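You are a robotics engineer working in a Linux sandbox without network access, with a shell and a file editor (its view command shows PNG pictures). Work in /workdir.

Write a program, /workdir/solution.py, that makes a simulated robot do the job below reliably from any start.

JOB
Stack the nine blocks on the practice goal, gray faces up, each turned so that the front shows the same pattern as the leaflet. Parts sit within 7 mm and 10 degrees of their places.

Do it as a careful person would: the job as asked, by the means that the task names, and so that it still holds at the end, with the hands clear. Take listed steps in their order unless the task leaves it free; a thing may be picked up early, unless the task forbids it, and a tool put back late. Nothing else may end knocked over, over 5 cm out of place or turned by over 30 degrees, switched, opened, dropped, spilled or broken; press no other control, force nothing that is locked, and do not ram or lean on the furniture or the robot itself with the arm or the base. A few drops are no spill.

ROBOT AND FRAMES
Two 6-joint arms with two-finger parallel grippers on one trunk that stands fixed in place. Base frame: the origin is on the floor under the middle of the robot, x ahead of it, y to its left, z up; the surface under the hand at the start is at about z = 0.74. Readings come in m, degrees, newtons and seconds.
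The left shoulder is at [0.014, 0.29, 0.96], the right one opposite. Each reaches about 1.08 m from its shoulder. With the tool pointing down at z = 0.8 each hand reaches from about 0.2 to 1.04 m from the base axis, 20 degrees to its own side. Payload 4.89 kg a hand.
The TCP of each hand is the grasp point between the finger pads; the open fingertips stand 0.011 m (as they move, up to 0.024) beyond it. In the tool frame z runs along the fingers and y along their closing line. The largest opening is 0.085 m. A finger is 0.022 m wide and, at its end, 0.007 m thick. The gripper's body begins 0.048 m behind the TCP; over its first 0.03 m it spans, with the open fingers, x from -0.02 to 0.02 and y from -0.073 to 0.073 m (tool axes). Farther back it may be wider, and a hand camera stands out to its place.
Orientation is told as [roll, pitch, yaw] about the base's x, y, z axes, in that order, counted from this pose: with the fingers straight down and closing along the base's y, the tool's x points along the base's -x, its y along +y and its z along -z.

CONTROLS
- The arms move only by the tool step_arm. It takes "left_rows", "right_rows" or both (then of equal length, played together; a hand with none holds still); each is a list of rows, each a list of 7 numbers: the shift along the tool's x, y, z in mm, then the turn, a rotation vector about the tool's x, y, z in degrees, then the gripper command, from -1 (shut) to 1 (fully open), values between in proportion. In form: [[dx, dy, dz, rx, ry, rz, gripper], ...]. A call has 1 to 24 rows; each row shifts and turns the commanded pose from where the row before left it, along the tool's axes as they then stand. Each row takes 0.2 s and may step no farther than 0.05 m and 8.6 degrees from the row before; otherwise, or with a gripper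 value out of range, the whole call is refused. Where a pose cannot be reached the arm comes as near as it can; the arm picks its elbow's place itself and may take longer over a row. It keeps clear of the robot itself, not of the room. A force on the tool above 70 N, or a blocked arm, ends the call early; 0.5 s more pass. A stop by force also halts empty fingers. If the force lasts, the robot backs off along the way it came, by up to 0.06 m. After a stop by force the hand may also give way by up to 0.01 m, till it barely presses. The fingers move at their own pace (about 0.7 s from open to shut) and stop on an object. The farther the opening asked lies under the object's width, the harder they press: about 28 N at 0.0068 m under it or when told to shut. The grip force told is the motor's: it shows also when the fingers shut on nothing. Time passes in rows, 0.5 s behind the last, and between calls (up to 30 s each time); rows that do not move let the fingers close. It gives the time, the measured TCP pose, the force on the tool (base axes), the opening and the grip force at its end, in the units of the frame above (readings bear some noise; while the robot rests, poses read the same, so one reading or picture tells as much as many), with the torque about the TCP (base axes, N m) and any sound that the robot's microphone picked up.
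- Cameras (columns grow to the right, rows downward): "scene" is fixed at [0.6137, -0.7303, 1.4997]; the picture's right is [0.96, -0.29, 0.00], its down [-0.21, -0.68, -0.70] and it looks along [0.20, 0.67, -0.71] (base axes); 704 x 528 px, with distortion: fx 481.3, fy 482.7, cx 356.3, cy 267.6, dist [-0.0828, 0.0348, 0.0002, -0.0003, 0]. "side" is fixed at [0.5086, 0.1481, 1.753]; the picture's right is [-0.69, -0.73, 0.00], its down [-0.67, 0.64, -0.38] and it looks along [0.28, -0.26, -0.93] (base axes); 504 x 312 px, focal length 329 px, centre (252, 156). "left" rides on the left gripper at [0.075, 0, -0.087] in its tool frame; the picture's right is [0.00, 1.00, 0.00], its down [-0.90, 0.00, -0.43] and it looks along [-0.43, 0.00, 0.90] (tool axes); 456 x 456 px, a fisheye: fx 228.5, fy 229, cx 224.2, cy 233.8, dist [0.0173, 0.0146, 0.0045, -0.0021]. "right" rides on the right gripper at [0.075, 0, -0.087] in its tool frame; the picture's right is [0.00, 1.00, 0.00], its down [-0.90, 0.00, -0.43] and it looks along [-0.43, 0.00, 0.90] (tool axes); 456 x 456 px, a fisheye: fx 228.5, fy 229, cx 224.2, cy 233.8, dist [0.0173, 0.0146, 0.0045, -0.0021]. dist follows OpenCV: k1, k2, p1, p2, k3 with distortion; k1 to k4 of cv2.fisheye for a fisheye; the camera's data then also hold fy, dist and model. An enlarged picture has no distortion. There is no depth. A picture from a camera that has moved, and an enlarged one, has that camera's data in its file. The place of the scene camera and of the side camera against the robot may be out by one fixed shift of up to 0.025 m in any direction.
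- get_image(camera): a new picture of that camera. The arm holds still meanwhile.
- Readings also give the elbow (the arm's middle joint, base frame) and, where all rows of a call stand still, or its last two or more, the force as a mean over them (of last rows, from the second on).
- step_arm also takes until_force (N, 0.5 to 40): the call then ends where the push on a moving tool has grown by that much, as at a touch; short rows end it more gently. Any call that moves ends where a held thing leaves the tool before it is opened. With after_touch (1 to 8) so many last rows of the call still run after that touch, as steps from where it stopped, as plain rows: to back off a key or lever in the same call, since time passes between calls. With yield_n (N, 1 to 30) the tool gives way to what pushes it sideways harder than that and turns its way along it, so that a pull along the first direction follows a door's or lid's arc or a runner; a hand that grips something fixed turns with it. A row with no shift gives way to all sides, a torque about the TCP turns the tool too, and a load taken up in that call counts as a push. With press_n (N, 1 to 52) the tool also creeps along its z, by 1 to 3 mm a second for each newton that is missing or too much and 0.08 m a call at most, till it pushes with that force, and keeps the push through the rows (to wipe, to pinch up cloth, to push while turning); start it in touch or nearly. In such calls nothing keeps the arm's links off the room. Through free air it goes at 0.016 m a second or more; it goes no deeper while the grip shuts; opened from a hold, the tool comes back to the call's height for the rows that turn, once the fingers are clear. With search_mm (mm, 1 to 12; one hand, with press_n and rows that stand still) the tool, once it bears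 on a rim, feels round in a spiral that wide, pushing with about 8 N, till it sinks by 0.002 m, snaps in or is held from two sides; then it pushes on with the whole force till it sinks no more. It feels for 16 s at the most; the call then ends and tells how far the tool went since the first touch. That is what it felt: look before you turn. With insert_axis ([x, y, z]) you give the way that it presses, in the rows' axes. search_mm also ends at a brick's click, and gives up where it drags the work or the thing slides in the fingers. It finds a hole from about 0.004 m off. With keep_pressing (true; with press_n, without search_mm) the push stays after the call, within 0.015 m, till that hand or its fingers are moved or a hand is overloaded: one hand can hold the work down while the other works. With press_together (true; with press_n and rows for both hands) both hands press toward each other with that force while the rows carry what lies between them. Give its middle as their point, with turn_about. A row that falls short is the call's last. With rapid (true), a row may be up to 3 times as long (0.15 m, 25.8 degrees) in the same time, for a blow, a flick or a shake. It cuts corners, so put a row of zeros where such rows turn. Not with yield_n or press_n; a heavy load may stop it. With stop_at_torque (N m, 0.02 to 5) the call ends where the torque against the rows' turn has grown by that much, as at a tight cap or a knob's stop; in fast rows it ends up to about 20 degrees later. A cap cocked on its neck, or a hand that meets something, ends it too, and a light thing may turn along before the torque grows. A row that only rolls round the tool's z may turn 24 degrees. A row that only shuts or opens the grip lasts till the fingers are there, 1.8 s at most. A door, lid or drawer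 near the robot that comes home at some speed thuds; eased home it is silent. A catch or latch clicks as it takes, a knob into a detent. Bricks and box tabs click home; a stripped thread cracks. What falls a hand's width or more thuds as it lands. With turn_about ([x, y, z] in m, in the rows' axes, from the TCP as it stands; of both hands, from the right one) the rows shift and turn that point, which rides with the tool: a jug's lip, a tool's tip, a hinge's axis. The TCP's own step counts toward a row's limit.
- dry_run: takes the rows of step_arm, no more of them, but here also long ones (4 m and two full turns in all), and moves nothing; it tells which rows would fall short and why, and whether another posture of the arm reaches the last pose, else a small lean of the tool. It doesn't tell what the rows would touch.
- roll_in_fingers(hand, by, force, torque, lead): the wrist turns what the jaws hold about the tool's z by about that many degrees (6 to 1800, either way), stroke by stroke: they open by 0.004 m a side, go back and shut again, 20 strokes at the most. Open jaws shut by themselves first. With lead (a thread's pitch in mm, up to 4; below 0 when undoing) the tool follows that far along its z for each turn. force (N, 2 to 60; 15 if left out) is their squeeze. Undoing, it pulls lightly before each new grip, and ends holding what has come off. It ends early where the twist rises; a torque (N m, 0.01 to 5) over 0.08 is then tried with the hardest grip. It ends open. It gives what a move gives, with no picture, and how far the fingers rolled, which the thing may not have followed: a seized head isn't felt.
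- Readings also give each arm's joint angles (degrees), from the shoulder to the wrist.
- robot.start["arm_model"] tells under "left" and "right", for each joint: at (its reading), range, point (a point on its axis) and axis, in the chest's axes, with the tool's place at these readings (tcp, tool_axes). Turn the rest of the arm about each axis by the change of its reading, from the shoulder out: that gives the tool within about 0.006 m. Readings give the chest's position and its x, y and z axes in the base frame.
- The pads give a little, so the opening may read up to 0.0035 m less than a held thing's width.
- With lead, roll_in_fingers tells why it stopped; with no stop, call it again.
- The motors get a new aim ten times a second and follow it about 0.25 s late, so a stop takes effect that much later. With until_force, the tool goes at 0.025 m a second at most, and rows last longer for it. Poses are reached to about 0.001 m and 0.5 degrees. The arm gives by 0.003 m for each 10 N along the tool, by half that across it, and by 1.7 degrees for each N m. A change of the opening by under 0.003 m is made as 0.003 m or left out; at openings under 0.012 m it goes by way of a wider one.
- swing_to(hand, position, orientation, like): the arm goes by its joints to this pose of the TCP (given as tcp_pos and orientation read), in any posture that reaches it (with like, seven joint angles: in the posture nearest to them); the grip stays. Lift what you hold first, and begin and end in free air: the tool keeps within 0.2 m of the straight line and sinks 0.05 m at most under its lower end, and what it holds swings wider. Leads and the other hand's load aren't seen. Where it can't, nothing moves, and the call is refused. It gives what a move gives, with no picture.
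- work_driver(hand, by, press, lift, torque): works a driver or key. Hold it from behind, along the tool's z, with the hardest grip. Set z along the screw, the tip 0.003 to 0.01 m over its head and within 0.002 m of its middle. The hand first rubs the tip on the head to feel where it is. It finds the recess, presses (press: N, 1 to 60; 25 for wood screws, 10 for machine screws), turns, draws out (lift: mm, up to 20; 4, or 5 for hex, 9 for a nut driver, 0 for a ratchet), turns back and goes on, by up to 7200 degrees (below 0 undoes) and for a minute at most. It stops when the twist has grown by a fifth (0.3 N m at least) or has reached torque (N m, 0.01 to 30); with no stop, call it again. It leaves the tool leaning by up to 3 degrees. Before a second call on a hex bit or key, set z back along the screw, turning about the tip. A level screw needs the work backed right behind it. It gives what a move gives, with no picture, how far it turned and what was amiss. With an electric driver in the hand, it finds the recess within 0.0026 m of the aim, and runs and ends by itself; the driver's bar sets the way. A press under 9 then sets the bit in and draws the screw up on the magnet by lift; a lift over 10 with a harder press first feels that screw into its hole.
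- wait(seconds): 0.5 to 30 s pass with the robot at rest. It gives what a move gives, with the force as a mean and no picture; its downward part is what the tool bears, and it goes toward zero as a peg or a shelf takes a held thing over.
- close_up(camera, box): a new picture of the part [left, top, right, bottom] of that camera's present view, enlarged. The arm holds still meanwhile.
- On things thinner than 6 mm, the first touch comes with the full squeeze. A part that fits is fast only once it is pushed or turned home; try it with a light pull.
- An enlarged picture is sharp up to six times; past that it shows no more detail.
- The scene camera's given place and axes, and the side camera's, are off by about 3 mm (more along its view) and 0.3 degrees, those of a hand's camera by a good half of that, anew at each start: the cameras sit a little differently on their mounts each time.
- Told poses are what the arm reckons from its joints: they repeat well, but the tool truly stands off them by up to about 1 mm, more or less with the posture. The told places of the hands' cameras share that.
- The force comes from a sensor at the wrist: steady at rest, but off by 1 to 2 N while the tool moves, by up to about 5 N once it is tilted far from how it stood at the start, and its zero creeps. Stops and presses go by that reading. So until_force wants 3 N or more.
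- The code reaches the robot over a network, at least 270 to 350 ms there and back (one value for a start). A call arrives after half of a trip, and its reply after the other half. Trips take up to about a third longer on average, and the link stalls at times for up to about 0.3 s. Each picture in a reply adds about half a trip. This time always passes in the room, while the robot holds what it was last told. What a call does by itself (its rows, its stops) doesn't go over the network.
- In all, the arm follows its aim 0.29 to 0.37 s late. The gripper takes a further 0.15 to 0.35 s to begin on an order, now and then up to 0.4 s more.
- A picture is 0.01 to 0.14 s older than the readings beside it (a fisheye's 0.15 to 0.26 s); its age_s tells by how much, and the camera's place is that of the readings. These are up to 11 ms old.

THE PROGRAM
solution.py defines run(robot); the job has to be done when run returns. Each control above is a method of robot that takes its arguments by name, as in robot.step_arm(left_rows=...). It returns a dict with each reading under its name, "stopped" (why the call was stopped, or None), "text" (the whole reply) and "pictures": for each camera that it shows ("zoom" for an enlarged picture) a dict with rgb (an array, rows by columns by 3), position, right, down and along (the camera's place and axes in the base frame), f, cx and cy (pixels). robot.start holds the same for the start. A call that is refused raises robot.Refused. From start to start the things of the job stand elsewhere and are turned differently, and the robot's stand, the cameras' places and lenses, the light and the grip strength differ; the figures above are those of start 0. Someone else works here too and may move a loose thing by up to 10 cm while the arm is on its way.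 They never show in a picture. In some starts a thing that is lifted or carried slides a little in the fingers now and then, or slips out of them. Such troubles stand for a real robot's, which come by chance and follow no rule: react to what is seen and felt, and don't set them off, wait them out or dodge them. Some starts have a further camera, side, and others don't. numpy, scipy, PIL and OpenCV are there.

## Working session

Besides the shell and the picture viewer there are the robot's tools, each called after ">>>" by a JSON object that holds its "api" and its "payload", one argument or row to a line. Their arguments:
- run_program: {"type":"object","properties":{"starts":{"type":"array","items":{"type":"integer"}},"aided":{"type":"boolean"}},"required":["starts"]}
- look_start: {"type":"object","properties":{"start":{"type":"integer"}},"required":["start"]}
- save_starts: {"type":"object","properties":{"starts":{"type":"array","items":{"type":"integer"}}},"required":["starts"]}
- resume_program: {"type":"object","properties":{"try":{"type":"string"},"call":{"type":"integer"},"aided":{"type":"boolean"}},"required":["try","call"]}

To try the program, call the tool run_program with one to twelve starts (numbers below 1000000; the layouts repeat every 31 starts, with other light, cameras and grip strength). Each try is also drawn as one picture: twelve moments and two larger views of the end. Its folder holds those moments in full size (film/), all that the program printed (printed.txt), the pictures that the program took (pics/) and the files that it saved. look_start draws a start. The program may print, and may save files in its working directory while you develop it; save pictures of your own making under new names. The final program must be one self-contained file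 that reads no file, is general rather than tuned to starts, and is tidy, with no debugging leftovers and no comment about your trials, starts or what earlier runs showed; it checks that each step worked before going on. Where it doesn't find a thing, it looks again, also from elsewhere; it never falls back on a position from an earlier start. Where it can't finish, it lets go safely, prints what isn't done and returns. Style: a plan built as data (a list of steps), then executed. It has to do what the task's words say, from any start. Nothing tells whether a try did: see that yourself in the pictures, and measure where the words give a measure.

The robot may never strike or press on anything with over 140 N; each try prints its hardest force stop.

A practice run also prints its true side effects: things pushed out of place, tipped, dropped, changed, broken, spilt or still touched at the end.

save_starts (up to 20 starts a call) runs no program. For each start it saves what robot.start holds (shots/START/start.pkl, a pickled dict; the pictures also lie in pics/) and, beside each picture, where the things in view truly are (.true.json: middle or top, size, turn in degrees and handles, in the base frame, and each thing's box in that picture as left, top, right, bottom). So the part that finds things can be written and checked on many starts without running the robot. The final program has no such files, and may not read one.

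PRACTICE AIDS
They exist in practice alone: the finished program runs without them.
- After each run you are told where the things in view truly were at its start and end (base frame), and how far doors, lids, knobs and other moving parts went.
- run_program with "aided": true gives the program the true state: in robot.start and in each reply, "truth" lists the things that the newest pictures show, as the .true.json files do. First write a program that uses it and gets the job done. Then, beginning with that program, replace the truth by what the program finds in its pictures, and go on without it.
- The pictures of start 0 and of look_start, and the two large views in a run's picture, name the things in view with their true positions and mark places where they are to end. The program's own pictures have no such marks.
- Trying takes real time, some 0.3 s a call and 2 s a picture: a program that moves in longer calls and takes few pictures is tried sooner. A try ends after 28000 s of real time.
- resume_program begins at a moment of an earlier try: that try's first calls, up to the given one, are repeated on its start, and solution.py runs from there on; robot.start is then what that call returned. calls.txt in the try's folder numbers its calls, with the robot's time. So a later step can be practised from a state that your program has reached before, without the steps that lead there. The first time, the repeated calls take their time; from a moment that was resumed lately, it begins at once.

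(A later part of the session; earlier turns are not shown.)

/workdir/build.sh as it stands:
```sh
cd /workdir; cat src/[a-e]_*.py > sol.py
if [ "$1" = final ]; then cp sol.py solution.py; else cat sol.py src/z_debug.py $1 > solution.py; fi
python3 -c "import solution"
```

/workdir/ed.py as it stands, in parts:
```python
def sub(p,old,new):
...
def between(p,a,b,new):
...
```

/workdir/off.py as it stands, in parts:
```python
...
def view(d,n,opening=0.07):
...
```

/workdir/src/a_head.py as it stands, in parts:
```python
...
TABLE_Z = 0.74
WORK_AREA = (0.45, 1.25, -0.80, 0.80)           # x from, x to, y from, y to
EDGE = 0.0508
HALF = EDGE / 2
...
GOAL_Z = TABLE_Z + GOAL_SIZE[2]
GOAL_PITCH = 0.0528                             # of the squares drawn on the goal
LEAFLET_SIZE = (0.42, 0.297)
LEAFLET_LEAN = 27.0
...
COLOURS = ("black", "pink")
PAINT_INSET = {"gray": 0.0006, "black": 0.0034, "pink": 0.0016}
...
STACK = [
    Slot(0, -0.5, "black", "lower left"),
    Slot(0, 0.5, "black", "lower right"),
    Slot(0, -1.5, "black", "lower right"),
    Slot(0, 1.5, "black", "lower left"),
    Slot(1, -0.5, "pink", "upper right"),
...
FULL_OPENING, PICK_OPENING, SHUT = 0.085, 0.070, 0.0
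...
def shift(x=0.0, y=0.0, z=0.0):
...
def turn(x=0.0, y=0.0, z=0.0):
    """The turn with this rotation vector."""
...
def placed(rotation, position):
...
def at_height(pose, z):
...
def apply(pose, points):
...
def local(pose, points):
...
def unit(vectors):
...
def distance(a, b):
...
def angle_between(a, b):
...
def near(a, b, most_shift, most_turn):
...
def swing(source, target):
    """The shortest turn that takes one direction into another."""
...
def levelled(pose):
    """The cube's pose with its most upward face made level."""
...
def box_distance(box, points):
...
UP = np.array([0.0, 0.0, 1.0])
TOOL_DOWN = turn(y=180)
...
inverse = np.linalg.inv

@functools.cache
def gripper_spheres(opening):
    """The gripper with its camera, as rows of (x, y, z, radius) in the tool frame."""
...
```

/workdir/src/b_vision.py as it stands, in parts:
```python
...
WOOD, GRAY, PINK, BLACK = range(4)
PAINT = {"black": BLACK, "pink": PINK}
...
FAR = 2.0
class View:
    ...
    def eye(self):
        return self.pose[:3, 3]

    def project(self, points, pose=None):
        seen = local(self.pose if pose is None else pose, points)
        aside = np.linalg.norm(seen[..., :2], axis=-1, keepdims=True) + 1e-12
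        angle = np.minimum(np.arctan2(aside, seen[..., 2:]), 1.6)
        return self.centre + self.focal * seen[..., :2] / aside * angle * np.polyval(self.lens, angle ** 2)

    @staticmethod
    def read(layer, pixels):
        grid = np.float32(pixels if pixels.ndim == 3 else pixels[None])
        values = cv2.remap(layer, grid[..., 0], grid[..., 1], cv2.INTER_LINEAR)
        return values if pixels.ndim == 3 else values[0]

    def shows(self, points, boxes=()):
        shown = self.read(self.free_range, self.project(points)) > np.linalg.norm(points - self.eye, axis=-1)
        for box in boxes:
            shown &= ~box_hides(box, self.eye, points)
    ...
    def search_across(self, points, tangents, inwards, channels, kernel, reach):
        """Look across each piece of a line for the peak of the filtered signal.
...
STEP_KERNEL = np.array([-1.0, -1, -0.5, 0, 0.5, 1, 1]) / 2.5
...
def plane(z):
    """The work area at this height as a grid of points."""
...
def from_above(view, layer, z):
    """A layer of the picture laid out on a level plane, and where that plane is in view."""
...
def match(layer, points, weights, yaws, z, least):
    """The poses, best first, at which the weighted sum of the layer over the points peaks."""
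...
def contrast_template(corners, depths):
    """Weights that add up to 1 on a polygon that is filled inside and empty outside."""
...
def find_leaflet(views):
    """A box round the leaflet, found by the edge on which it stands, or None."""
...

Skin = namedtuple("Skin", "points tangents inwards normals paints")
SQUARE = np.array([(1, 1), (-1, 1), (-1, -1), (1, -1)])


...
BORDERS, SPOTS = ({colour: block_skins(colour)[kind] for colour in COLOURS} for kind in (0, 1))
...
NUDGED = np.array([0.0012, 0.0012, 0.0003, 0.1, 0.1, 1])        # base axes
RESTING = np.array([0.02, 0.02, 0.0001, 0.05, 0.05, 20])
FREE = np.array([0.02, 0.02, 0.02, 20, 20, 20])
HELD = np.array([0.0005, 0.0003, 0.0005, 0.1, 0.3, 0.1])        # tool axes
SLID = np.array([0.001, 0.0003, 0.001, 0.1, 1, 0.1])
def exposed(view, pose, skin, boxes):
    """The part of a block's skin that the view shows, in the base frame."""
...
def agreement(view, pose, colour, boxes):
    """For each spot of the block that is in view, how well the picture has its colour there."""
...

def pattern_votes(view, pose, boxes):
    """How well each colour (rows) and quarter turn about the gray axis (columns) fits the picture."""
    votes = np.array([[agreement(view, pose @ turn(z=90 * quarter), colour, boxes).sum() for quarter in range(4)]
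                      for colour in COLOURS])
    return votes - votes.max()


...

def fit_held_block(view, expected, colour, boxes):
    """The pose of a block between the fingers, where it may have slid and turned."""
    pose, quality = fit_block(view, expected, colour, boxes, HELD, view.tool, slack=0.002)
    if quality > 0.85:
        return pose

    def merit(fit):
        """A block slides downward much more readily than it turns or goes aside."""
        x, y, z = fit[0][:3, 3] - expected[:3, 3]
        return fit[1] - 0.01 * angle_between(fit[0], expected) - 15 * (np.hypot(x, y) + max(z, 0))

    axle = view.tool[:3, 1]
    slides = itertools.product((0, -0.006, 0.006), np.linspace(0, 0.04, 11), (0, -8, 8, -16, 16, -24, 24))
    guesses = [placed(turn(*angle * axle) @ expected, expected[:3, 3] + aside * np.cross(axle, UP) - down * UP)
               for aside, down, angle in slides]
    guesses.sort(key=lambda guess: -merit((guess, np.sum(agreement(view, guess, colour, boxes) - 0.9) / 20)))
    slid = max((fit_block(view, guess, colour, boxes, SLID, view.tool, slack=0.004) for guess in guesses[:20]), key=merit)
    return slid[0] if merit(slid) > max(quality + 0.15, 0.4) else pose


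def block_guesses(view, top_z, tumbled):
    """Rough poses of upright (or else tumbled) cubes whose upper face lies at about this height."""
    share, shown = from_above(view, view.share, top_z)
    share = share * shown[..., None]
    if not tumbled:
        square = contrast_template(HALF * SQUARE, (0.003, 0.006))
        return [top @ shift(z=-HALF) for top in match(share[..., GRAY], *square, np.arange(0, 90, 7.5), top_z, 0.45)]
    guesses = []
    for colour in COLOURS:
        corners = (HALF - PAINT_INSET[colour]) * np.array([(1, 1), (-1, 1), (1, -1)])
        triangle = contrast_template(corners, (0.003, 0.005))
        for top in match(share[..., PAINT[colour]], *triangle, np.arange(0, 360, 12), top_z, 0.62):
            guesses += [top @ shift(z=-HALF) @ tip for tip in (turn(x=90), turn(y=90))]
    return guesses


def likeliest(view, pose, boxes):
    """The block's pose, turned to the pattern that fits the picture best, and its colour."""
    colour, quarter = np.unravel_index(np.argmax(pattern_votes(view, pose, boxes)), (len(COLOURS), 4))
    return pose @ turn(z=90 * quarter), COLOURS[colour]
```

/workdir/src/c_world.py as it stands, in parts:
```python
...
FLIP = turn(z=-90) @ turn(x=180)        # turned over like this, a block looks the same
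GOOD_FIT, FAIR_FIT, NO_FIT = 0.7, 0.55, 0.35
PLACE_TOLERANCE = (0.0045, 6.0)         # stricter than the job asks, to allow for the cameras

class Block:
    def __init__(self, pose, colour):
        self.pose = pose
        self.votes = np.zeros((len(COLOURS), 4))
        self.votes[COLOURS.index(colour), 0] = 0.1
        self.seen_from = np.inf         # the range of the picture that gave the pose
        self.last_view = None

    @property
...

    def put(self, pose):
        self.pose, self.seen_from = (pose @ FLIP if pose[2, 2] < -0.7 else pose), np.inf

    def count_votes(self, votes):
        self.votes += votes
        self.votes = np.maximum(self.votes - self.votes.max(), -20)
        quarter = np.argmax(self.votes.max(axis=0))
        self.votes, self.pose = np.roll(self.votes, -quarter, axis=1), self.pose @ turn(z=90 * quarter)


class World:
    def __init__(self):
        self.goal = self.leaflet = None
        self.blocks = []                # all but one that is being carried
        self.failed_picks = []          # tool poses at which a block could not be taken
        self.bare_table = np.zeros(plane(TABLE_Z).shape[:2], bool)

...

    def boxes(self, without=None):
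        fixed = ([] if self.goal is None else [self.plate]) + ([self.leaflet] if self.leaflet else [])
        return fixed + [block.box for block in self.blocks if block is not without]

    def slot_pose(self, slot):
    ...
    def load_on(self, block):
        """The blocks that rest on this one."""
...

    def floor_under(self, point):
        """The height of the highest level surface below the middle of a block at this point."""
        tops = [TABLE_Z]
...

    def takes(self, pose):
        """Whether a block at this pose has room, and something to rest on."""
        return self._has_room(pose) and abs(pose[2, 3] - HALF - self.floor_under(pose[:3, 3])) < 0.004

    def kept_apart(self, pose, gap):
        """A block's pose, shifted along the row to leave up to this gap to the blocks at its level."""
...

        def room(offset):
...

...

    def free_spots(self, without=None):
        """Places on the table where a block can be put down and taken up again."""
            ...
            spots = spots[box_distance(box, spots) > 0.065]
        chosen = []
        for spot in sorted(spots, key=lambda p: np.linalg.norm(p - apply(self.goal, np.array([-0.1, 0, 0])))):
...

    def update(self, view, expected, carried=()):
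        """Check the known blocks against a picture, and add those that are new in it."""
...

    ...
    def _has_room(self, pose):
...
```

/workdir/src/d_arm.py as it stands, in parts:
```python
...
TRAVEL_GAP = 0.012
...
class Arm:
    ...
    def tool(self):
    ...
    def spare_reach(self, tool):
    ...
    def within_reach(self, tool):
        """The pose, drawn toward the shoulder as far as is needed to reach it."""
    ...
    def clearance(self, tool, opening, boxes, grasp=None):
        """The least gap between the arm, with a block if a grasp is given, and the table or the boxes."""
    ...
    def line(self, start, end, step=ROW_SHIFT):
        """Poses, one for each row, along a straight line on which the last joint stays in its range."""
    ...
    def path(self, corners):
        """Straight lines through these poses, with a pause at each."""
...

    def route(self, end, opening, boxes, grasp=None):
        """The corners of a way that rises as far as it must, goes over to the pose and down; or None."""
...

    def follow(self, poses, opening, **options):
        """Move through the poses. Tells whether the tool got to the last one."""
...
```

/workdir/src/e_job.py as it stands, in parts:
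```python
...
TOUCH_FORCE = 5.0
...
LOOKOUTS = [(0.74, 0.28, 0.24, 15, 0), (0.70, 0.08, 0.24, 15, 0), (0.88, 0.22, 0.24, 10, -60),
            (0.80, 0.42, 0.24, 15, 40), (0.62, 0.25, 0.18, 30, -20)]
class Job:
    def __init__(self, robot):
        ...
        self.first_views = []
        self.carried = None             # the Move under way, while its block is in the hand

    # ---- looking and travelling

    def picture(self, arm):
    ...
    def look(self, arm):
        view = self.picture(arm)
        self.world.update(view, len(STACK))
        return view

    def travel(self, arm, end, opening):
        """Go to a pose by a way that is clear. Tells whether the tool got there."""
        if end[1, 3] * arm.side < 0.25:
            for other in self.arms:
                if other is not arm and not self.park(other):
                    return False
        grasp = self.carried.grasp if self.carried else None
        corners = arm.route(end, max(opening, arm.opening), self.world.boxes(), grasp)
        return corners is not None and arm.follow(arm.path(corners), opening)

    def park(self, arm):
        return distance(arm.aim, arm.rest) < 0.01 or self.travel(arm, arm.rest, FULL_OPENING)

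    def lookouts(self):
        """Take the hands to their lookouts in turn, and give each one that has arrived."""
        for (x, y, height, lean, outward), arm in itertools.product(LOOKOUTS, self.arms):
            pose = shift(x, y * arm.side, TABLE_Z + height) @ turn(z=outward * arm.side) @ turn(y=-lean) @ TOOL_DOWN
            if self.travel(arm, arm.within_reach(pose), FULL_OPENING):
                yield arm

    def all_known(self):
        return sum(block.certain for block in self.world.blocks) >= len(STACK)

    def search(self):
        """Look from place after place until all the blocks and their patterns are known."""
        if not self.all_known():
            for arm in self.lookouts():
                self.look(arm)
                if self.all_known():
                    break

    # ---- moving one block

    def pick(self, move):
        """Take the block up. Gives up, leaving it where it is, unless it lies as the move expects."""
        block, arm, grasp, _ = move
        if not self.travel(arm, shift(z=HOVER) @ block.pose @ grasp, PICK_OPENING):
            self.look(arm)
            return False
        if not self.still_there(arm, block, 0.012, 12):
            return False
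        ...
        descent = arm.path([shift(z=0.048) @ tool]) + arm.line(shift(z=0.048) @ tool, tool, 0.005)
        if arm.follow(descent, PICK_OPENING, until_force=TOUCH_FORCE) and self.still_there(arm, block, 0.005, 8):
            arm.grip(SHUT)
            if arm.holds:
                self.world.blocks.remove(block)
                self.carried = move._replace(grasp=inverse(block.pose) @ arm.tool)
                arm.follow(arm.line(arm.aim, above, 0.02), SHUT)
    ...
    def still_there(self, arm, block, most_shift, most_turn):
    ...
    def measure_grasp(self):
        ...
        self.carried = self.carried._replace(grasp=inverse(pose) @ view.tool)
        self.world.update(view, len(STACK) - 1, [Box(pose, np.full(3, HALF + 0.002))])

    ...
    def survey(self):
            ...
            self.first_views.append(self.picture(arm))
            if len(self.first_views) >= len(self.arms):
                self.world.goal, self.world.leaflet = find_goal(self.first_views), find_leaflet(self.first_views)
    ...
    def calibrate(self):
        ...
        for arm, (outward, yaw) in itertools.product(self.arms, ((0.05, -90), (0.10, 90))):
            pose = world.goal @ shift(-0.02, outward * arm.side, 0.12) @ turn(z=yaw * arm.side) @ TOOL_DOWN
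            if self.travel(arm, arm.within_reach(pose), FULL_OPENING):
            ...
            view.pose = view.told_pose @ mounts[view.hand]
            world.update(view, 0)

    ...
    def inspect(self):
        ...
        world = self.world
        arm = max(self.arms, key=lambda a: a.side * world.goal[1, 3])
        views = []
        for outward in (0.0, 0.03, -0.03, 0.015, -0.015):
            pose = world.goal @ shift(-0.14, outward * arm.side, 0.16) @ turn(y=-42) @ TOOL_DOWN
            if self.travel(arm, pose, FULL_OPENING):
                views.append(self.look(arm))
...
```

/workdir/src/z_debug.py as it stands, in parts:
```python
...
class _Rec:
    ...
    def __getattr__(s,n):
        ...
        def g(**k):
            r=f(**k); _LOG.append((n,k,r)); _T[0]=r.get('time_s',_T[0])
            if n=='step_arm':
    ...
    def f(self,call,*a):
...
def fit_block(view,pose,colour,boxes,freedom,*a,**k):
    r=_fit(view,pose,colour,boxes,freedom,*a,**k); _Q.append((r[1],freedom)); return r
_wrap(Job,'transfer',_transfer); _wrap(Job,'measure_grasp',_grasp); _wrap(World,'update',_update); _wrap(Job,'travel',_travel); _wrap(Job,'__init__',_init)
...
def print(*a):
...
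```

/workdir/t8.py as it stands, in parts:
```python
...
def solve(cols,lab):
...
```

View /workdir/v/a.png

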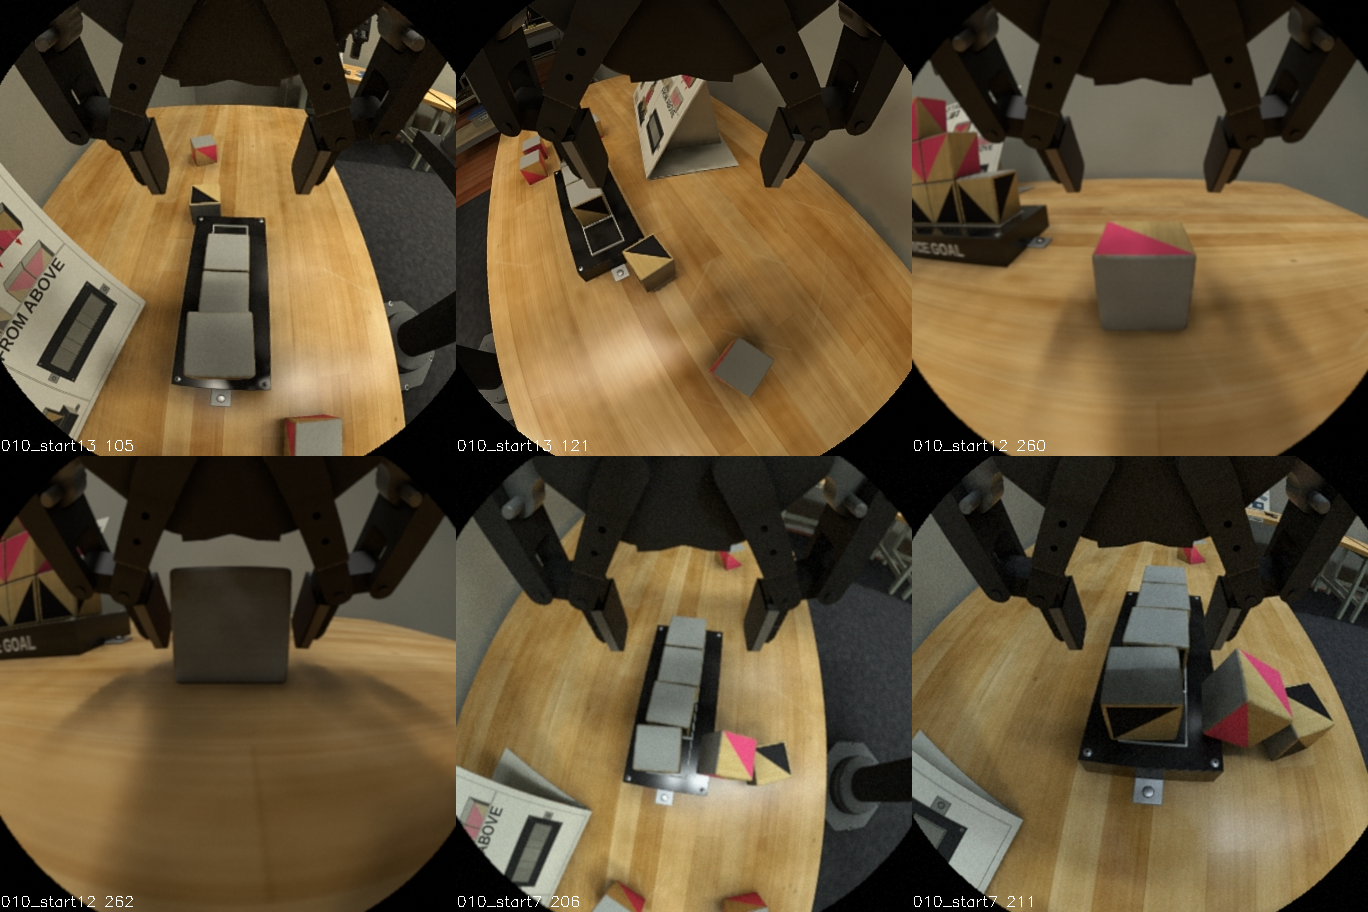

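```bash
cd /workdir && cp -r src v/src_010 && python3 - <<'E'
from ed import *
H,V,W,A,J='a_head.py','b_vision.py','c_world.py','d_arm.py','e_job.py'
sub(V,'''    @staticmethod
    def read(''','''    def rays(self, pixels):
        """The directions, in the base frame, in which these pixels look."""
        aside = (pixels - self.centre) / self.focal
        angles = np.linspace(0, 1.6, 80)
        angle = np.interp(np.linalg.norm(aside, axis=1), angles * np.polyval(self.lens, angles ** 2), angles)
        return np.column_stack([unit(aside) * np.sin(angle)[:, None], np.cos(angle)]) @ self.pose[:3, :3].T

    @staticmethod
    def read(''')
between(V,'def pattern_votes','def fit_held_block','''def pattern_votes(views, pose, boxes):
    """How well each colour (rows) and quarter turn about the gray axis (columns) fits the pictures."""
    votes = np.array([[sum(agreement(view, pose @ turn(z=90 * quarter), colour, boxes).sum() for view in views)
                       for quarter in range(4)] for colour in COLOURS])
    return votes - votes.max()


def likeliest(views, pose, boxes):
    """The block's pose, turned to the pattern that fits the pictures best, and its colour."""
    colour, quarter = np.unravel_index(np.argmax(pattern_votes(views, pose, boxes)), (len(COLOURS), 4))
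    return pose @ turn(z=90 * quarter), COLOURS[colour]


class Outline:
    """The colour borders that a picture shows within some metres (slack) of where a block has them."""

    def __init__(self, view, pose, skin, slack):
        self.view, self.skin, self.on_block = view, skin, local(pose, skin.points)
        self.per_metre = view.focal[0] / distance(pose, view.pose)
        self.reach = max(self.per_metre * slack, 2.5)
        self.pixels, self.across, self.height = view.search_across(*skin[:3], skin.paints, STEP_KERNEL, self.reach)

    def misses(self, pose):
        return np.sum((self.view.project(apply(pose, self.on_block)) - self.pixels) * self.across, axis=1)

    def weights(self, misses, part_of_reach):
        return np.clip((self.height - 0.05) / 0.2, 0, 1) / (1 + (misses / (part_of_reach * self.reach)) ** 2)

    def share_met(self, pose):
        """The share of the borders that lie as the pose has them; some may blend in with the background."""
        met = (self.height > 0.1) & (np.abs(self.misses(pose)) < max(1.2, 0.001 * self.per_metre))
        outside = self.view.project(self.skin.points) - (2 + self.reach) * self.across
        blends_in = self.view.read(self.view.share, outside)[np.arange(len(met)), self.skin.paints] > 0.5
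        return met.sum() / max(np.sum(met | ~blends_in), 0.75 * len(met))


def fit_block(views, pose, colour, boxes, freedom, axes=np.eye(4), slack=0.007):
    """Lay a block's colour borders on the pictures. The quality, 0 to 1, is that in the worst of them."""
    frame = placed(axes, pose[:3, 3])
    in_frame = inverse(frame) @ pose

    def moved(scaled):
        x = scaled * freedom
        return frame @ shift(*x[:3]) @ turn(*x[3:]) @ in_frame

    scaled = np.zeros(6)
    for narrowing in (1, 0.8, 0.5, 0.3, 0.2):
        fitted = moved(scaled)
        skins = [exposed(view, fitted, BORDERS[colour], boxes) for view in views]
        if min(len(skin.points) for skin in skins) < 12:
            return Fit(pose, colour, 0.0)
        outlines = [Outline(view, fitted, skin, slack * narrowing) for view, skin in zip(views, skins)]
        steps = [moved(scaled + step) for step in 1e-3 * np.eye(6)]
        slopes = np.hstack([[outline.misses(step) for step in steps] - outline.misses(fitted) for outline in outlines])
        slopes /= 1e-3
        for part_of_reach in (0.6, 0.3, 0.2):
            misses = [outline.misses(moved(scaled)) for outline in outlines]
            weighted = slopes * np.hstack([o.weights(miss, part_of_reach) for o, miss in zip(outlines, misses)])
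            scaled -= np.linalg.solve(weighted @ slopes.T + np.eye(6), weighted @ np.hstack(misses) + scaled)
    fitted = moved(scaled)
    spots = [agreement(view, fitted, colour, boxes) for view in views]
    return Fit(fitted, colour, min(o.share_met(fitted) * s.sum() / max(len(s), 1) for o, s in zip(outlines, spots)))


''')
sub(V,'Skin = namedtuple("Skin", "points tangents inwards normals paints")\n','Skin = namedtuple("Skin", "points tangents inwards normals paints")\nFit = namedtuple("Fit", "pose colour quality")\n')
between(V,'def fit_held_block',None,'''def fit_held_block(view, expected, colour, boxes):
    """The pose of a block between the fingers, where it may have slid and turned."""
    firm = fit_block([view], expected, colour, boxes, HELD, view.tool, slack=0.002)
    if firm.quality > 0.85:
        return firm.pose

    def oddness(pose):
        """A block slides downward much more readily than it turns or goes aside."""
        x, y, z = pose[:3, 3] - expected[:3, 3]
        return 0.01 * angle_between(pose, expected) + 15 * (np.hypot(x, y) + max(z, 0))

    axle = view.tool[:3, 1]
    slides = itertools.product((0, -0.006, 0.006), np.linspace(0, 0.044, 12), (0, -8, 8, -16, 16, -24, 24))
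    guesses = [placed(turn(*angle * axle) @ expected, expected[:3, 3] + aside * np.cross(axle, UP) - down * UP)
               for aside, down, angle in slides]
    guesses.sort(key=lambda guess: oddness(guess) - np.sum(agreement(view, guess, colour, boxes) - 0.9) / 20)
    fits = [fit_block([view], guess, colour, boxes, SLID, view.tool, slack=0.004) for guess in guesses[:20]]
    slid = max(fits, key=lambda fit: fit.quality - oddness(fit.pose))
    return slid.pose if slid.quality - oddness(slid.pose) > max(firm.quality + 0.15, 0.4) else firm.pose


def has_room(pose, boxes):
    """Whether a block at this pose is roughly clear of the table and the boxes."""
    return pose[2, 3] > TABLE_Z and all(box_distance(box, pose[:3, 3]) > HALF - 0.012 for box in boxes)


def upright_blocks(view, boxes):
    """Fits of the blocks, other than the boxes, whose gray tops show that they stand on the table."""
    gray, shown = from_above(view, view.share[..., GRAY].copy(), TABLE_Z + EDGE)
    square = contrast_template(HALF * SQUARE, (0.003, 0.006))
    for guess in match(gray * shown, *square, np.arange(0, 90, 7.5), TABLE_Z + HALF, 0.45):
        if has_room(guess, boxes):
            rough = fit_block([view], *likeliest([view], guess, boxes), boxes, RESTING)
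            yield fit_block([view], *likeliest([view], rough.pose, boxes), boxes, RESTING)


def poses_behind_triangle(view, contour, colour):
    """The poses in which a block would show its triangle as this contour, if that is one."""
    rays = view.rays(contour)
    facing = swing(UP, unit(rays.mean(axis=0)))[:3, :3]
    flat = np.float32(1000 * (rays @ facing)[:, :2] / (rays @ facing)[:, 2:])
    area, corners = cv2.minEnclosingTriangle(cv2.convexHull(flat))
    if cv2.contourArea(flat) < 0.72 * area:
        return []
    leg, corners, poses = HALF - PAINT_INSET[colour], np.float64(corners).reshape(3, 2) / 1000, []
    for (corner, *ends), sign in itertools.product(itertools.permutations(corners), (1, -1)):
        legs = (ends - corner).T / (2 * leg)
        if np.linalg.det(legs) < 0:
            _, (scale, shortened), (_, steepest) = np.linalg.svd(legs)
            y, z = (facing @ np.vstack([legs, sign * np.sqrt(scale ** 2 - shortened ** 2) * steepest])).T / scale
            face = shift(*view.eye + facing @ np.r_[corners.mean(axis=0), 1] / scale + (y + z) * leg / 3)
            face[:3, :3] = np.column_stack([np.cross(y, z), y, z])
            poses += [face @ shift(x=-HALF) @ way for way in (turn(), turn(x=-90) @ turn(z=180))]
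    return poses


def fallen_blocks(view, boxes):
    """Fits of the blocks, other than the boxes, that show a triangle, however and wherever they lie."""
    for colour in COLOURS:
        paint = cv2.resize(view.share[..., PAINT[colour]] * (view.free_range == FAR), None, fx=3, fy=3)
        for contour in cv2.findContours(np.uint8(paint > 0.4), cv2.RETR_LIST, cv2.CHAIN_APPROX_NONE)[0]:
            if 300 < cv2.contourArea(contour) < 60000:
                guesses = [pose for pose in poses_behind_triangle(view, (contour[:, 0] - 1) / 3, colour)
                           if has_room(pose, boxes)]
                guesses.sort(key=lambda guess: -np.sum(agreement(view, guess, colour, boxes) - 0.6))
                for guess in guesses[:3]:
                    rough = fit_block([view], guess, colour, boxes, FREE)
                    yield fit_block([view], rough.pose, colour, boxes, FREE)
''')
sub(V,'FREE = np.array([0.02, 0.02, 0.02, 20, 20, 20])','FREE = np.array([0.005, 0.005, 0.005, 4, 4, 4])')
sub(W,'return self._has_room(pose) and abs','return has_room(pose, self.boxes()) and abs')
sub(W,'''        self.last_view = None
''','''        self.last_view = None           # the newest picture that showed it there
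        self.doubts = 0                 # how many since then should have shown it, and did not
''')
sub(W,'''        self.failed_picks = []''','''        self.views = []                 # the pictures taken since a hand last moved a block
        self.leads = []                 # points at which a missing block may be
        self.failed_picks = []''')
sub(W,'''    def boxes(self, without=None):
        fixed = ([] if self.goal is None else [self.plate]) + ([self.leaflet] if self.leaflet else [])
        return fixed + [block.box for block in self.blocks if block is not without]
''','''    def boxes(self, *left_out):
        fixed = ([] if self.goal is None else [self.plate]) + ([self.leaflet] if self.leaflet else [])
        return fixed + [block.box for block in self.blocks if block not in left_out]
''')
between(W,'    def update(self',None,'''    def update(self, view, carried=()):
        """Check the known blocks against a picture, and look in it for any that are missing."""
        wood, shown = from_above(view, view.share[..., WOOD].copy(), TABLE_Z)
        self.bare_table |= shown & (wood > 0.5)
        for block in sorted(self.blocks, key=lambda b: distance(b.pose, view.pose)):
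            self._recheck(block, view, self.boxes(block) + list(carried))
        if carried:
            return
        doubted = [block for block in self.blocks if block.doubts]
        if doubted or len(self.blocks) < len(STACK):
            self._discover(view, doubted)
        for block in sorted(doubted, key=lambda b: -b.pose[2, 3]):
            if not has_room(block.pose, self.boxes(block)) or (block.doubts > 1 and not self.load_on(block)):
                self.lose(block)
        self.views = self.views[-7:] + [view]

    def lose(self, block):
        self.blocks.remove(block)
        self.leads.append(block.pose[:3, 3])

    @staticmethod
    def _recheck(block, view, boxes):
        """Near, steep views measure a block anew; others only tell whether it has moved."""
        away = distance(block.pose, view.pose)
        skin = exposed(view, block.pose, BORDERS[block.colour], boxes)
        if away > 0.5 or len(skin.points) < 27:
            return
        steep = view.eye[2] - block.pose[2, 3] > 0.55 * away and np.sum(skin.normals[:, 2] > 0.6) >= 27
        pose, colour = (block.pose, block.colour) if block.certain else likeliest([view], block.pose, boxes)
        fit = fit_block([view], pose, colour, boxes, NUDGED)
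        if (steep and not block.leaning) or fit.quality < FAIR_FIT:
            wide = fit_block([view], pose, colour, boxes, FREE if block.leaning else RESTING)
            if wide.quality > max(GOOD_FIT, fit.quality + (-0.02 if steep else 0.3)):
                fit = wide
        moved = not near(fit.pose, pose, 0.0045, 4.5)
        if fit.quality > (GOOD_FIT if moved else FAIR_FIT):
            if moved or (steep and fit.quality > GOOD_FIT and away < 1.25 * block.seen_from):
                block.pose, block.seen_from = fit.pose @ inverse(pose) @ block.pose, away
            block.confirm([view], boxes)
        elif fit.quality < NO_FIT and away < 0.4 and len(agreement(view, pose, colour, boxes)) >= 11:
            block.doubts += 1

    def _discover(self, view, doubted):
        """Add the blocks that are new in this picture, if an earlier one from elsewhere shows them too."""
        boxes = self.boxes(*doubted)
        fits = [*upright_blocks(view, boxes), *fallen_blocks(view, boxes)]
        for fit in sorted(fits, key=lambda f: -f.quality):
            boxes = self.boxes(*doubted)
            if fit.quality > FAIR_FIT and has_room(fit.pose, boxes) and in_plain_view(view, fit, boxes):
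                if block := self._cross_check(view, fit, boxes):
                    self.blocks.append(block)
                elif fit.quality > GOOD_FIT:
                    self.leads.append(fit.pose[:3, 3])

    def _cross_check(self, view, fit, boxes):
        """The block of this fit, measured from two sides, or None."""
        middle, pairs = fit.pose[:3, 3], []
        for other in self.views:
            if unit(view.eye - middle) @ unit(other.eye - middle) < 0.96 and in_plain_view(other, fit, boxes):
                views = [view, other]
                rough = fit_block(views, *likeliest(views, fit.pose, boxes), boxes, FREE, slack=0.012)
                pairs.append((fit_block(views, *likeliest(views, rough.pose, boxes), boxes, FREE), views))
        fit, views = max(pairs, key=lambda pair: pair[0].quality, default=(None, None))
        if not pairs or fit.quality < 0.6 or not has_room(fit.pose, boxes):
            return None
        level = at_height(levelled(fit.pose), min(RESTING_HEIGHTS, key=lambda z: abs(z - fit.pose[2, 3])))
        resting = fit_block(views, level, fit.colour, boxes, RESTING)
        block = Block(resting.pose if resting.quality > 0.85 * fit.quality else fit.pose, fit.colour)
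        block.confirm(views, boxes)
        return block
''')
sub(V,'def upright_blocks','''def in_plain_view(view, fit, boxes):
    return distance(fit.pose, view.pose) < 0.55 and len(exposed(view, fit.pose, BORDERS[fit.colour], boxes).points) >= 28


def upright_blocks''')
sub(W,'''        self.pose = pose
        self.votes''','''        self.put(pose)
        self.votes''')
sub(W,'''        self.seen_from = np.inf         # the range of the picture that gave the pose
''','')
between(W,'    def put(self','        quarter = np','''    def put(self, pose):
        self.pose = pose @ FLIP if pose[2, 2] < -0.7 else pose
        self.seen_from = np.inf         # the range of the picture that last gave the pose

    def confirm(self, views, boxes):
        """Note that these pictures show the block, and let them vote on its colour and pattern."""
        self.last_view, self.doubts = views[0], 0
        self.votes += pattern_votes(views, self.pose, boxes)
        self.votes = np.maximum(self.votes - self.votes.max(), -20)
''')
sub(W,'PLACE_TOLERANCE = (','RESTING_HEIGHTS = [floor + (level + 0.5) * EDGE for floor in (TABLE_Z, GOAL_Z) for level in range(4)]\nPLACE_TOLERANCE = (')
between(W,'    def free_spots','        chosen = []','''    def free_spots(self):
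        """Places on the table, well in from its edge, where a block can be put down and taken up again."""
        table = cv2.morphologyEx(np.uint8(self.bare_table), cv2.MORPH_CLOSE, np.ones((9, 9)))
        table[box_distance(self.plate, plane(GOAL_Z)) < 0.02] = 1
        spots = plane(TABLE_Z + HALF)[::8, ::8][cv2.blur(np.float32(table), (81, 81))[::8, ::8] > 0.9]
        for box in self.boxes():
            spots = spots[box_distance(box, spots) > 0.065]
''')
# job
sub(J,'self.world.update(view, len(STACK))','self.world.update(view)')
sub(J,'self.world.update(view, len(STACK) - 1, [','self.world.update(view, [')
sub(J,'world.update(view, 0)','world.update(view)')
sub('z_debug.py','_Q.append((r[1],freedom))','_Q.append((r.quality,freedom))')
E
sh build.sh; cat > t17.py <<'E'
from data import *
import sys,time
def periods(d):
    cur=[];known={}
    for v in views(d):
        if abs(v.w-S.EDGE)<0.005:
            if cur: yield cur
            cur=[]; continue
        cur.append(v)
        if len(cur)==10: yield cur; cur=[]
    if cur: yield cur
def check(w,T):
    out=[]
    for b in w.blocks:
        c,p,t=min(T,key=lambda x:S.distance(x[1],b.pose)); e=S.distance(p,b.pose)*1000
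        tilt=np.degrees(np.arccos(min(1,abs(b.pose[2,2])))); a=S.angle_between(p,b.pose) if t<1 else abs(tilt-min(t,180-t))
        if e>3.5 or (b.certain and (c!=b.colour or a>4)): out.append(f'BAD {b.colour[0]}{np.round(b.pose[:3,3]*1000)} e{e:.0f} a{a:.0f} t{t}')
    for c,p,t in T:
        if not any(S.distance(p,b.pose)<0.01 for b in w.blocks) and min(S.distance(p,v.pose) for v in P)<0.35: out.append(f'miss {c[0]}{np.round(p[:3,3]*1000).astype(int)} t{t}')
    return out
if __name__=='__main__':
  for d in sys.argv[1:]:
    n=0
    for k,P in enumerate(periods(d)):
        if k==0: leaf=S.find_leaflet(P[:2]); P=P[:6]
        if len(P)<6: continue
        n+=1
        if n>4: break
        T={tuple(np.round(p[:3,3],2)):(c,p,t) for v in P for c,p,t in v.truth}.values()
        w=S.World(); w.goal=P[0].goal; w.leaflet=leaf; t0=time.time()
        for v in P: w.update(v)
        print(d[5:],P[0].i,P[-1].i,len(P),'found',len(w.blocks),'certain',sum(b.certain for b in w.blocks),'of',len(T),'tumbled',sum(5<t<175 for _,_,t in T),f'{time.time()-t0:.0f}s',*check(w,list(T)),flush=True)
E
python3 t17.py runs/010_*
```

```text
010_start10 2 14 6 found 6 certain 6 of 9 tumbled 0 7s miss b[ 645 -379  765] t0 miss p[ 982 -309  765] t0
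010_start10 51 80 10 found 6 certain 6 of 12 tumbled 1 10s miss b[ 645 -379  765] t0 miss b[782 255 765] t0 miss p[ 982 -309  765] t0 miss b[815 -76 795] t0 miss b[804 131 765] t90
010_start10 88 104 6 found 5 certain 5 of 11 tumbled 2 5s miss b[815 -24 795] t0 miss p[863 263 765] t0 miss b[815 -76 795] t0 miss b[671 -25 765] t90
010_start10 197 210 6 found 2 certain 2 of 9 tumbled 1 4s miss b[804 131 765] t90 miss b[815 -24 795] t0 miss b[ 815 -130  795] t180 miss b[816  30 795] t0 miss p[815 -24 846] t0 miss b[815 -76 795] t0
010_start12 2 14 6 found 6 certain 6 of 9 tumbled 0 10s miss b[858 288 765] t0 miss b[ 700 -448  765] t0 miss p[ 863 -477  765] t0
010_start12 76 106 10 found 7 certain 7 of 11 tumbled 1 13s miss b[670 -19 765] t0 miss b[ 865 -124  795] t0 miss b[865 -70 795] t0 miss b[ 776 -155  765] t90
010_start12 108 125 6 found 4 certain 4 of 14 tumbled 2 4s miss b[ 865 -124  795] t0 miss b[865 -70 795] t0 miss p[728  83 765] t0 miss p[ 863 -477  765] t0 miss b[ 865 -176  795] t0 miss b[ 866 -126  795] t0 miss b[867 -74 795] t0 miss b[772  37 765] t90 miss p[721  86 765] t0 miss b[ 865 -190  795] t0
010_start12 136 152 8 found 8 certain 8 of 9 tumbled 2 13s
010_start13 2 14 6 found 7 certain 7 of 9 tumbled 0 9s miss b[781 417 765] t0 miss p[ 888 -331  765] t0
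010_start13 65 95 10 found 6 certain 6 of 11 tumbled 1 9s miss b[815  27 795] t0 miss b[ 744 -324  765] t0 miss b[816  79 795] t0 miss b[815 -26 795] t0 miss b[ 860 -156  765] t90
010_start13 97 125 10 found 7 certain 7 of 11 tumbled 1 12s miss b[781 417 765] t0 miss b[815  27 795] t0 miss b[816  79 795] t0 miss b[812  79 795] t0
010_start13 127 150 10 found 8 certain 8 of 9 tumbled 1 14s miss b[812  79 795] t0
010_start6 2 14 6 found 8 certain 8 of 9 tumbled 0 5s miss b[723 403 765] t0
010_start6 65 100 10 found 4 certain 4 of 13 tumbled 2 7s miss b[815  30 795] t0 miss b[ 671 -347  765] t0 miss b[815 -24 795] t0 miss p[848 262 765] t0 miss p[639  93 765] t0 miss p[777 171 765] t0 miss b[ 867 -240  765] t90 miss b[659  17 765] t90 miss p[614  93 765] t0
010_start6 120 142 9 found 6 certain 6 of 10 tumbled 2 8s miss b[ 630 -120  765] t0 miss b[815  30 795] t0 miss p[ 942 -249  765] t0
010_start7 2 15 6 found 6 certain 6 of 9 tumbled 0 6s miss b[757 291 765] t0 miss b[ 711 -405  765] t0 miss p[ 804 -461  765] t0
010_start7 61 87 10 found 5 certain 5 of 11 tumbled 0 12s miss b[757 291 765] t0 miss b[865 -74 795] t0 miss b[864 -21 795] t0 miss b[ 864 -127  795] t0 miss b[833 314 765] t0
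010_start7 100 117 6 found 3 certain 3 of 10 tumbled 0 6s miss b[671  22 765] t0 miss b[865 -74 795] t0 miss b[864 -21 795] t0 miss p[735 196 765] t0 miss b[ 864 -127  795] t0
010_start7 128 156 10 found 7 certain 7 of 11 tumbled 1 9s miss b[865 -74 795] t0 miss b[906 102 765] t0 miss b[ 864 -127  795] t0
010_start9 2 14 6 found 6 certain 6 of 9 tumbled 0 7s miss b[694 372 765] t0 miss p[833 264 765] t0 miss p[ 876 -412  765] t0
010_start9 30 45 6 found 2 certain 2 of 9 tumbled 0 6s miss b[ 712 -375  765] t0 miss b[815 -23 795] t0 miss p[833 264 765] t0 miss p[661 101 765] t0 miss p[ 876 -412  765] t0 miss p[705 273 765] t0
010_start9 56 87 10 found 7 certain 7 of 11 tumbled 0 7s miss b[694 372 765] t0 miss b[816 -76 795] t0 miss b[ 828 -321  765] t0 miss b[ 823 -149  795] t0
010_start9 89 115 8 found 5 certain 5 of 12 tumbled 1 6s miss b[816 -77 795] t0 miss b[ 712 -375  765] t0 miss b[816 -24 795] t0 miss p[ 876 -412  765] t0 miss b[ 823 -149  795] t0 miss b[907  67 765] t90
```

```bash
cd /workdir && python3 - <<'E'
from ed import *
H,V,W,A,J='a_head.py','b_vision.py','c_world.py','d_arm.py','e_job.py'
between(V,'def upright_blocks','def poses_behind','''def upright_blocks(view, boxes):
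    """Fits of the blocks, other than the boxes, that show a level gray top."""
    square = contrast_template(HALF * SQUARE, (0.003, 0.006))
    for z in RESTING_HEIGHTS:
        gray, shown = from_above(view, view.share[..., GRAY].copy(), z + HALF)
        for guess in match(gray * shown, *square, np.arange(0, 90, 7.5), z, 0.42):
            if has_room(guess, boxes) and (z < TABLE_Z + EDGE or not has_room(shift(z=-HALF) @ guess, boxes)):
                rough = fit_block([view], *likeliest([view], guess, boxes), boxes, RESTING)
                yield fit_block([view], *likeliest([view], rough.pose, boxes), boxes, RESTING)


''')
sub(V,'''            if has_room(guess, boxes) and (z < TABLE_Z + EDGE or not has_room(shift(z=-HALF) @ guess, boxes)):
''','''            if has_room(guess, boxes) and is_borne(guess, supports):
''')
sub(V,'def upright_blocks(view, boxes):','def upright_blocks(view, boxes, supports):')
sub(V,'def in_plain_view','''def is_borne(pose, boxes):
    """Whether a level block at this pose stands on the table or on one of the boxes."""
    foot = pose[:3, 3] - HALF * UP
    return foot[2] < TABLE_Z + 0.004 or any(
        abs(box.pose[2, 3] + box.half[2] - foot[2]) < 0.004 and box_distance(box, foot) < 0.012 for box in boxes)


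def in_plain_view''')
sub(W,'RESTING_HEIGHTS = [floor + (level + 0.5) * EDGE for floor in (TABLE_Z, GOAL_Z) for level in range(4)]\n','')
sub(H,'LEAFLET_SIZE = (','RESTING_HEIGHTS = np.r_[TABLE_Z + EDGE * np.arange(2), GOAL_Z + EDGE * np.arange(4)] + HALF\nLEAFLET_SIZE = (')
sub(W,'upright_blocks(view, boxes)','upright_blocks(view, boxes, self.boxes())')
between(W,'    def floor_under','    def kept_apart','''    def takes(self, pose):
        """Whether a block at this pose has room, and something to rest on."""
        return has_room(pose, self.boxes()) and is_borne(pose, self.boxes())

''')
E
sh build.sh; python3 - <<'E'
s=open('/workdir/t17.py').read()
s=s.replace('''        if abs(v.w-S.EDGE)<0.005:
''','''        if any(S.distance(p,q)>0.003 and S.distance(p,q)<0.04 for _,p,_ in v.truth for u in cur for _,q,_ in u.truth) or len({tuple(np.round(p[:3,3],2)) for u in cur+[v] for _,p,_ in u.truth})>9:
            yield cur; cur=[]
        if abs(v.w-S.EDGE)<0.005:
''').replace('if len(P)<6: continue','if len(P)<7: continue').replace('if n>4','if n>5')
open('/workdir/t17.py','w').write(s)
E
python3 t17.py runs/010_*
```

```text
010_start10 261 279 9 found 6 certain 6 of 9 tumbled 1 29s miss b[815 -24 795] t0 miss p[815 -77 846] t0 miss b[815 -76 795] t0
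010_start12 136 152 8 found 8 certain 8 of 9 tumbled 2 24s
010_start12 258 276 10 found 2 certain 2 of 9 tumbled 2 22s miss b[ 866 -126  795] t0 miss p[ 865 -123  897] t0 miss p[ 866 -124  846] t0 miss p[ 864 -177  846] t0 miss b[ 865 -177  795] t0
010_start12 278 296 10 found 0 certain 0 of 9 tumbled 2 19s miss b[ 865 -229  795] t0 miss b[ 866 -126  795] t0 miss p[ 866 -124  846] t0 miss p[ 771 -400  765] t90 miss p[ 864 -177  846] t0 miss b[ 865 -177  795] t0
010_start12 298 316 10 found 0 certain 0 of 9 tumbled 2 20s miss b[ 865 -229  795] t0 miss b[ 866 -126  795] t0 miss p[ 866 -124  846] t0 miss p[ 771 -400  765] t90 miss p[ 864 -177  846] t0 miss b[ 865 -177  795] t0
010_start12 318 336 10 found 0 certain 0 of 9 tumbled 2 19s miss b[ 865 -229  795] t0 miss b[ 866 -126  795] t0 miss p[ 866 -124  846] t0 miss p[ 771 -400  765] t90 miss p[ 864 -177  846] t0 miss b[ 865 -177  795] t0
010_start13 105 127 10 found 8 certain 8 of 9 tumbled 1 39s miss b[812  79 795] t0
010_start13 129 152 10 found 8 certain 8 of 9 tumbled 1 38s miss b[812  79 795] t0
010_start13 154 177 10 found 7 certain 7 of 9 tumbled 1 31s miss b[815  27 795] t0 miss b[812  79 795] t0
010_start13 179 202 10 found 8 certain 8 of 9 tumbled 1 21s miss b[812  79 795] t0
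010_start13 204 226 10 found 8 certain 8 of 9 tumbled 1 28s miss b[812  79 795] t0
010_start7 224 246 10 found 9 certain 9 of 9 tumbled 2 15s
010_start7 248 271 10 found 9 certain 9 of 9 tumbled 2 16s
010_start7 295 317 10 found 9 certain 9 of 9 tumbled 2 19s BAD b[867. -76. 793.] e2 a179 t0
010_start7 319 341 10 found 9 certain 9 of 9 tumbled 2 25s BAD b[865. -77. 795.] e3 a178 t0
010_start7 360 382 10 found 6 certain 6 of 9 tumbled 2 35s miss b[868 -76 795] t0 miss p[864 -74 846] t0 miss b[ 864 -127  795] t0
```

```bash
cd /workdir && python3 - <<'E'
from ed import *
H,V,W,A,J='a_head.py','b_vision.py','c_world.py','d_arm.py','e_job.py'
sub(V,'def likeliest(views, pose, boxes):','def likeliest(views, pose, boxes, bias=0):')
sub(V,'np.argmax(pattern_votes(views, pose, boxes)), (len','np.argmax(pattern_votes(views, pose, boxes) + bias), (len')
sub(W,'(block.pose, block.colour) if block.certain else likeliest([view], block.pose, boxes)','likeliest([view], block.pose, boxes, bias=np.maximum(block.votes, -4))')
sub(W,'# the pictures taken since a hand last moved a block','# the latest pictures')
between(A,'    def route(self','    def follow(self','''    def clear_height(self, tool, opening, boxes, grasp=None):
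        """The least height, from its own upward, at which the tool is well clear of everything."""
        return next(z for z in itertools.count(tool[2, 3], 0.02) if z > TABLE_Z + 0.36
                    or self.clearance(self.within_reach(at_height(tool, z)), opening, boxes, grasp) > TRAVEL_GAP)

    def route(self, end, opening, boxes, grasp=None):
        """The corners of a way that rises as far as it must, goes over to the pose and then down."""
        height = self.aim[2, 3] if grasp is not None else max(self.aim[2, 3], end[2, 3])
        track = [self.aim] + self.line(self.aim, at_height(end, self.aim[2, 3]), 0.02)
        corners = [at_height(self.aim, height)]
        for before, pose in zip(track[:1] + track, track):
            lower, height = height, self.clear_height(at_height(pose, height), opening, boxes, grasp)
            if height > lower:
                corners += [at_height(before, lower), at_height(before, height)]
            if self.spare_reach(at_height(pose, height)) < -0.004:
                corners.append(at_height(pose, height))
        return [self.within_reach(pose) for pose in corners + [at_height(end, height)]] + [end]

''')
between(J,'    def travel(','    # ---- moving one block','''    def travel(self, arm, end, opening):
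        """Go to a pose by a way that is clear. Tells whether the tool got there."""
        other = next(other for other in self.arms if other is not arm)
        if min(end[1, 3] * arm.side, other.aim[1, 3] * other.side) < 0.25 and not self.park(other):
            return False
        grasp = self.carried.grasp if self.carried else None
        return arm.follow(arm.path(arm.route(end, max(opening, arm.opening), self.world.boxes(), grasp)), opening)

    def park(self, arm):
        if distance(arm.aim, arm.rest) > 0.01:
            arm.follow(arm.path(arm.route(arm.rest, FULL_OPENING, self.world.boxes())), PICK_OPENING)
        return distance(arm.aim, arm.rest) < 0.05

    def take_viewpoint(self, arm, pose):
        """Go to the pose, or as near above it as there is room."""
        height = arm.clear_height(pose, FULL_OPENING, self.world.boxes())
        return self.travel(arm, arm.within_reach(at_height(pose, height)), FULL_OPENING)

    def nearer_arm(self, point):
        return max(self.arms, key=lambda arm: arm.side * point[1])

    def lookouts(self):
        for (x, y, height, lean, outward), arm in itertools.product(LOOKOUTS, self.arms):
            yield arm, shift(x, y * arm.side, TABLE_Z + height) @ leaning_tool(lean, outward * arm.side)

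    def viewpoints(self):
        """The lookouts, and before each of them two views of the latest lead, if there is one."""
        world = self.world
        for lookout, middle_yaw in zip(self.lookouts(), itertools.cycle((0, 60, -60, 30, -30))):
            if world.leads:
                point = world.leads[-1]
                world.leads = [lead for lead in world.leads if np.linalg.norm(lead - point) > 0.06]
                for yaw in (middle_yaw - 45, middle_yaw + 45):
                    yield self.nearer_arm(point), shift(*point) @ leaning_tool(10, yaw) @ shift(z=-0.16)
            yield lookout

    def search(self):
        """Look from place after place until all the blocks and their patterns are known."""
        for arm, pose in self.viewpoints():
            if sum(block.certain for block in self.world.blocks) >= len(STACK):
                break
            if self.take_viewpoint(arm, pose):
                self.look(arm)
        self.world.leads = []

''')
sub(J,'''        if arm.follow(descent, PICK_OPENING, until_force=TOUCH_FORCE) and self.still_there(arm, block, 0.005, 8):
''','''        lowered = arm.follow(descent, PICK_OPENING, until_force=TOUCH_FORCE)
        retry = any(distance(tool, failed) < 0.015 for failed in self.world.failed_picks)
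        if lowered and (retry or self.still_there(arm, block, 0.005, 8)):     # the hand's shade can hide a block
''')
sub(J,'''            self.world.blocks.remove(block)
        return block in''','''            self.world.lose(block)
        return block in''')
sub(J,'''                self.carried = None
                self.robot.wait''','''                self.carried = None
                self.world.leads.append(np.r_[arm.aim[:2, 3], TABLE_Z + EDGE])
                self.robot.wait''')
between(J,'        for arm in self.lookouts():\n            self.first_views','            if len(self.first_views) >=','''        for arm, pose in self.lookouts():
            if self.take_viewpoint(arm, pose):
                self.first_views.append(self.picture(arm))
''')
sub(J,'if self.travel(arm, arm.within_reach(pose), FULL_OPENING):','if self.take_viewpoint(arm, pose):')
sub(J,'arm = max(self.arms, key=lambda a: a.side * world.goal[1, 3])','arm = self.nearer_arm(world.goal[:3, 3])')
sub(J,'''@ turn(y=-42) @ TOOL_DOWN
            if self.travel(arm, pose, FULL_OPENING):''','''@ leaning_tool(42, 0)
            if self.take_viewpoint(arm, pose):''')
sub(J,'@ turn(z=yaw * arm.side) @ TOOL_DOWN','@ leaning_tool(0, yaw * arm.side)')
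sub(H,'''@functools.cache
''','''def leaning_tool(lean, yaw):
    """The tool pointing down and, by this lean, forward; then turned about the vertical."""
    return turn(z=yaw) @ turn(y=-lean) @ TOOL_DOWN


@functools.cache
''')
sub(W,'''                elif fit.quality > GOOD_FIT:
''','''                elif fit.quality > GOOD_FIT and fit.pose[0, 3] > WORK_AREA[0]:
''')
sub('z_debug.py',"            r=f(**k); _LOG","            if len(_LOG)>420: raise RuntimeError('too many calls')\n            r=f(**k); _LOG")
E
sh build.sh src/y_inject.py; grep -n "world.update(view)" -B4 -A3 src/e_job.py | tail -12; grep -h -B3 "slipped" runs/010_*/dbg.txt | grep "left the tool" | cut -c1-130
```

```text
31-        return view
32-
33-    def travel(self, arm, end, opening):
--
235-                raise CannotFinish(f"the {arm.hand} camera does not show the goal's squares")
236-            arm.mount = mounts[arm.hand]
237-        for view in views:
238-            view.pose = view.told_pose @ mounts[view.hand]
239:            world.update(view)
240-
241-    def fill(self, slot):
242-        """Move blocks until this slot, and every one before it, is seen to be filled rightly."""
[203 496s]     stopped in row 4 (right hand): the held thing left the tool [0.7223, 0.1813, 0.8343] 0.0332 [0.1, -0.7, 0.0] 
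[73 175s]     stopped in row 9 (left hand): the held thing left the tool [0.7562, 0.1739, 0.8747] 0.0196 [-0.4, -0.2, -0.5] 
[82 193s]     stopped in row 4 (left hand): the held thing left the tool [0.8203, 0.2391, 0.8348] 0.038 [-0.7, 0.3, -0.9] 
[149 353s]     stopped in row 4 (left hand): the held thing left the tool [0.905, 0.1002, 0.8349] 0.04 [-0.9, 1.2, -0.2] 
[38 104s]     stopped in row 1 (right hand): the held thing left the tool [0.724, -0.2126, 0.8348] 0.0 [0.8, 0.4, -0.9] 
```

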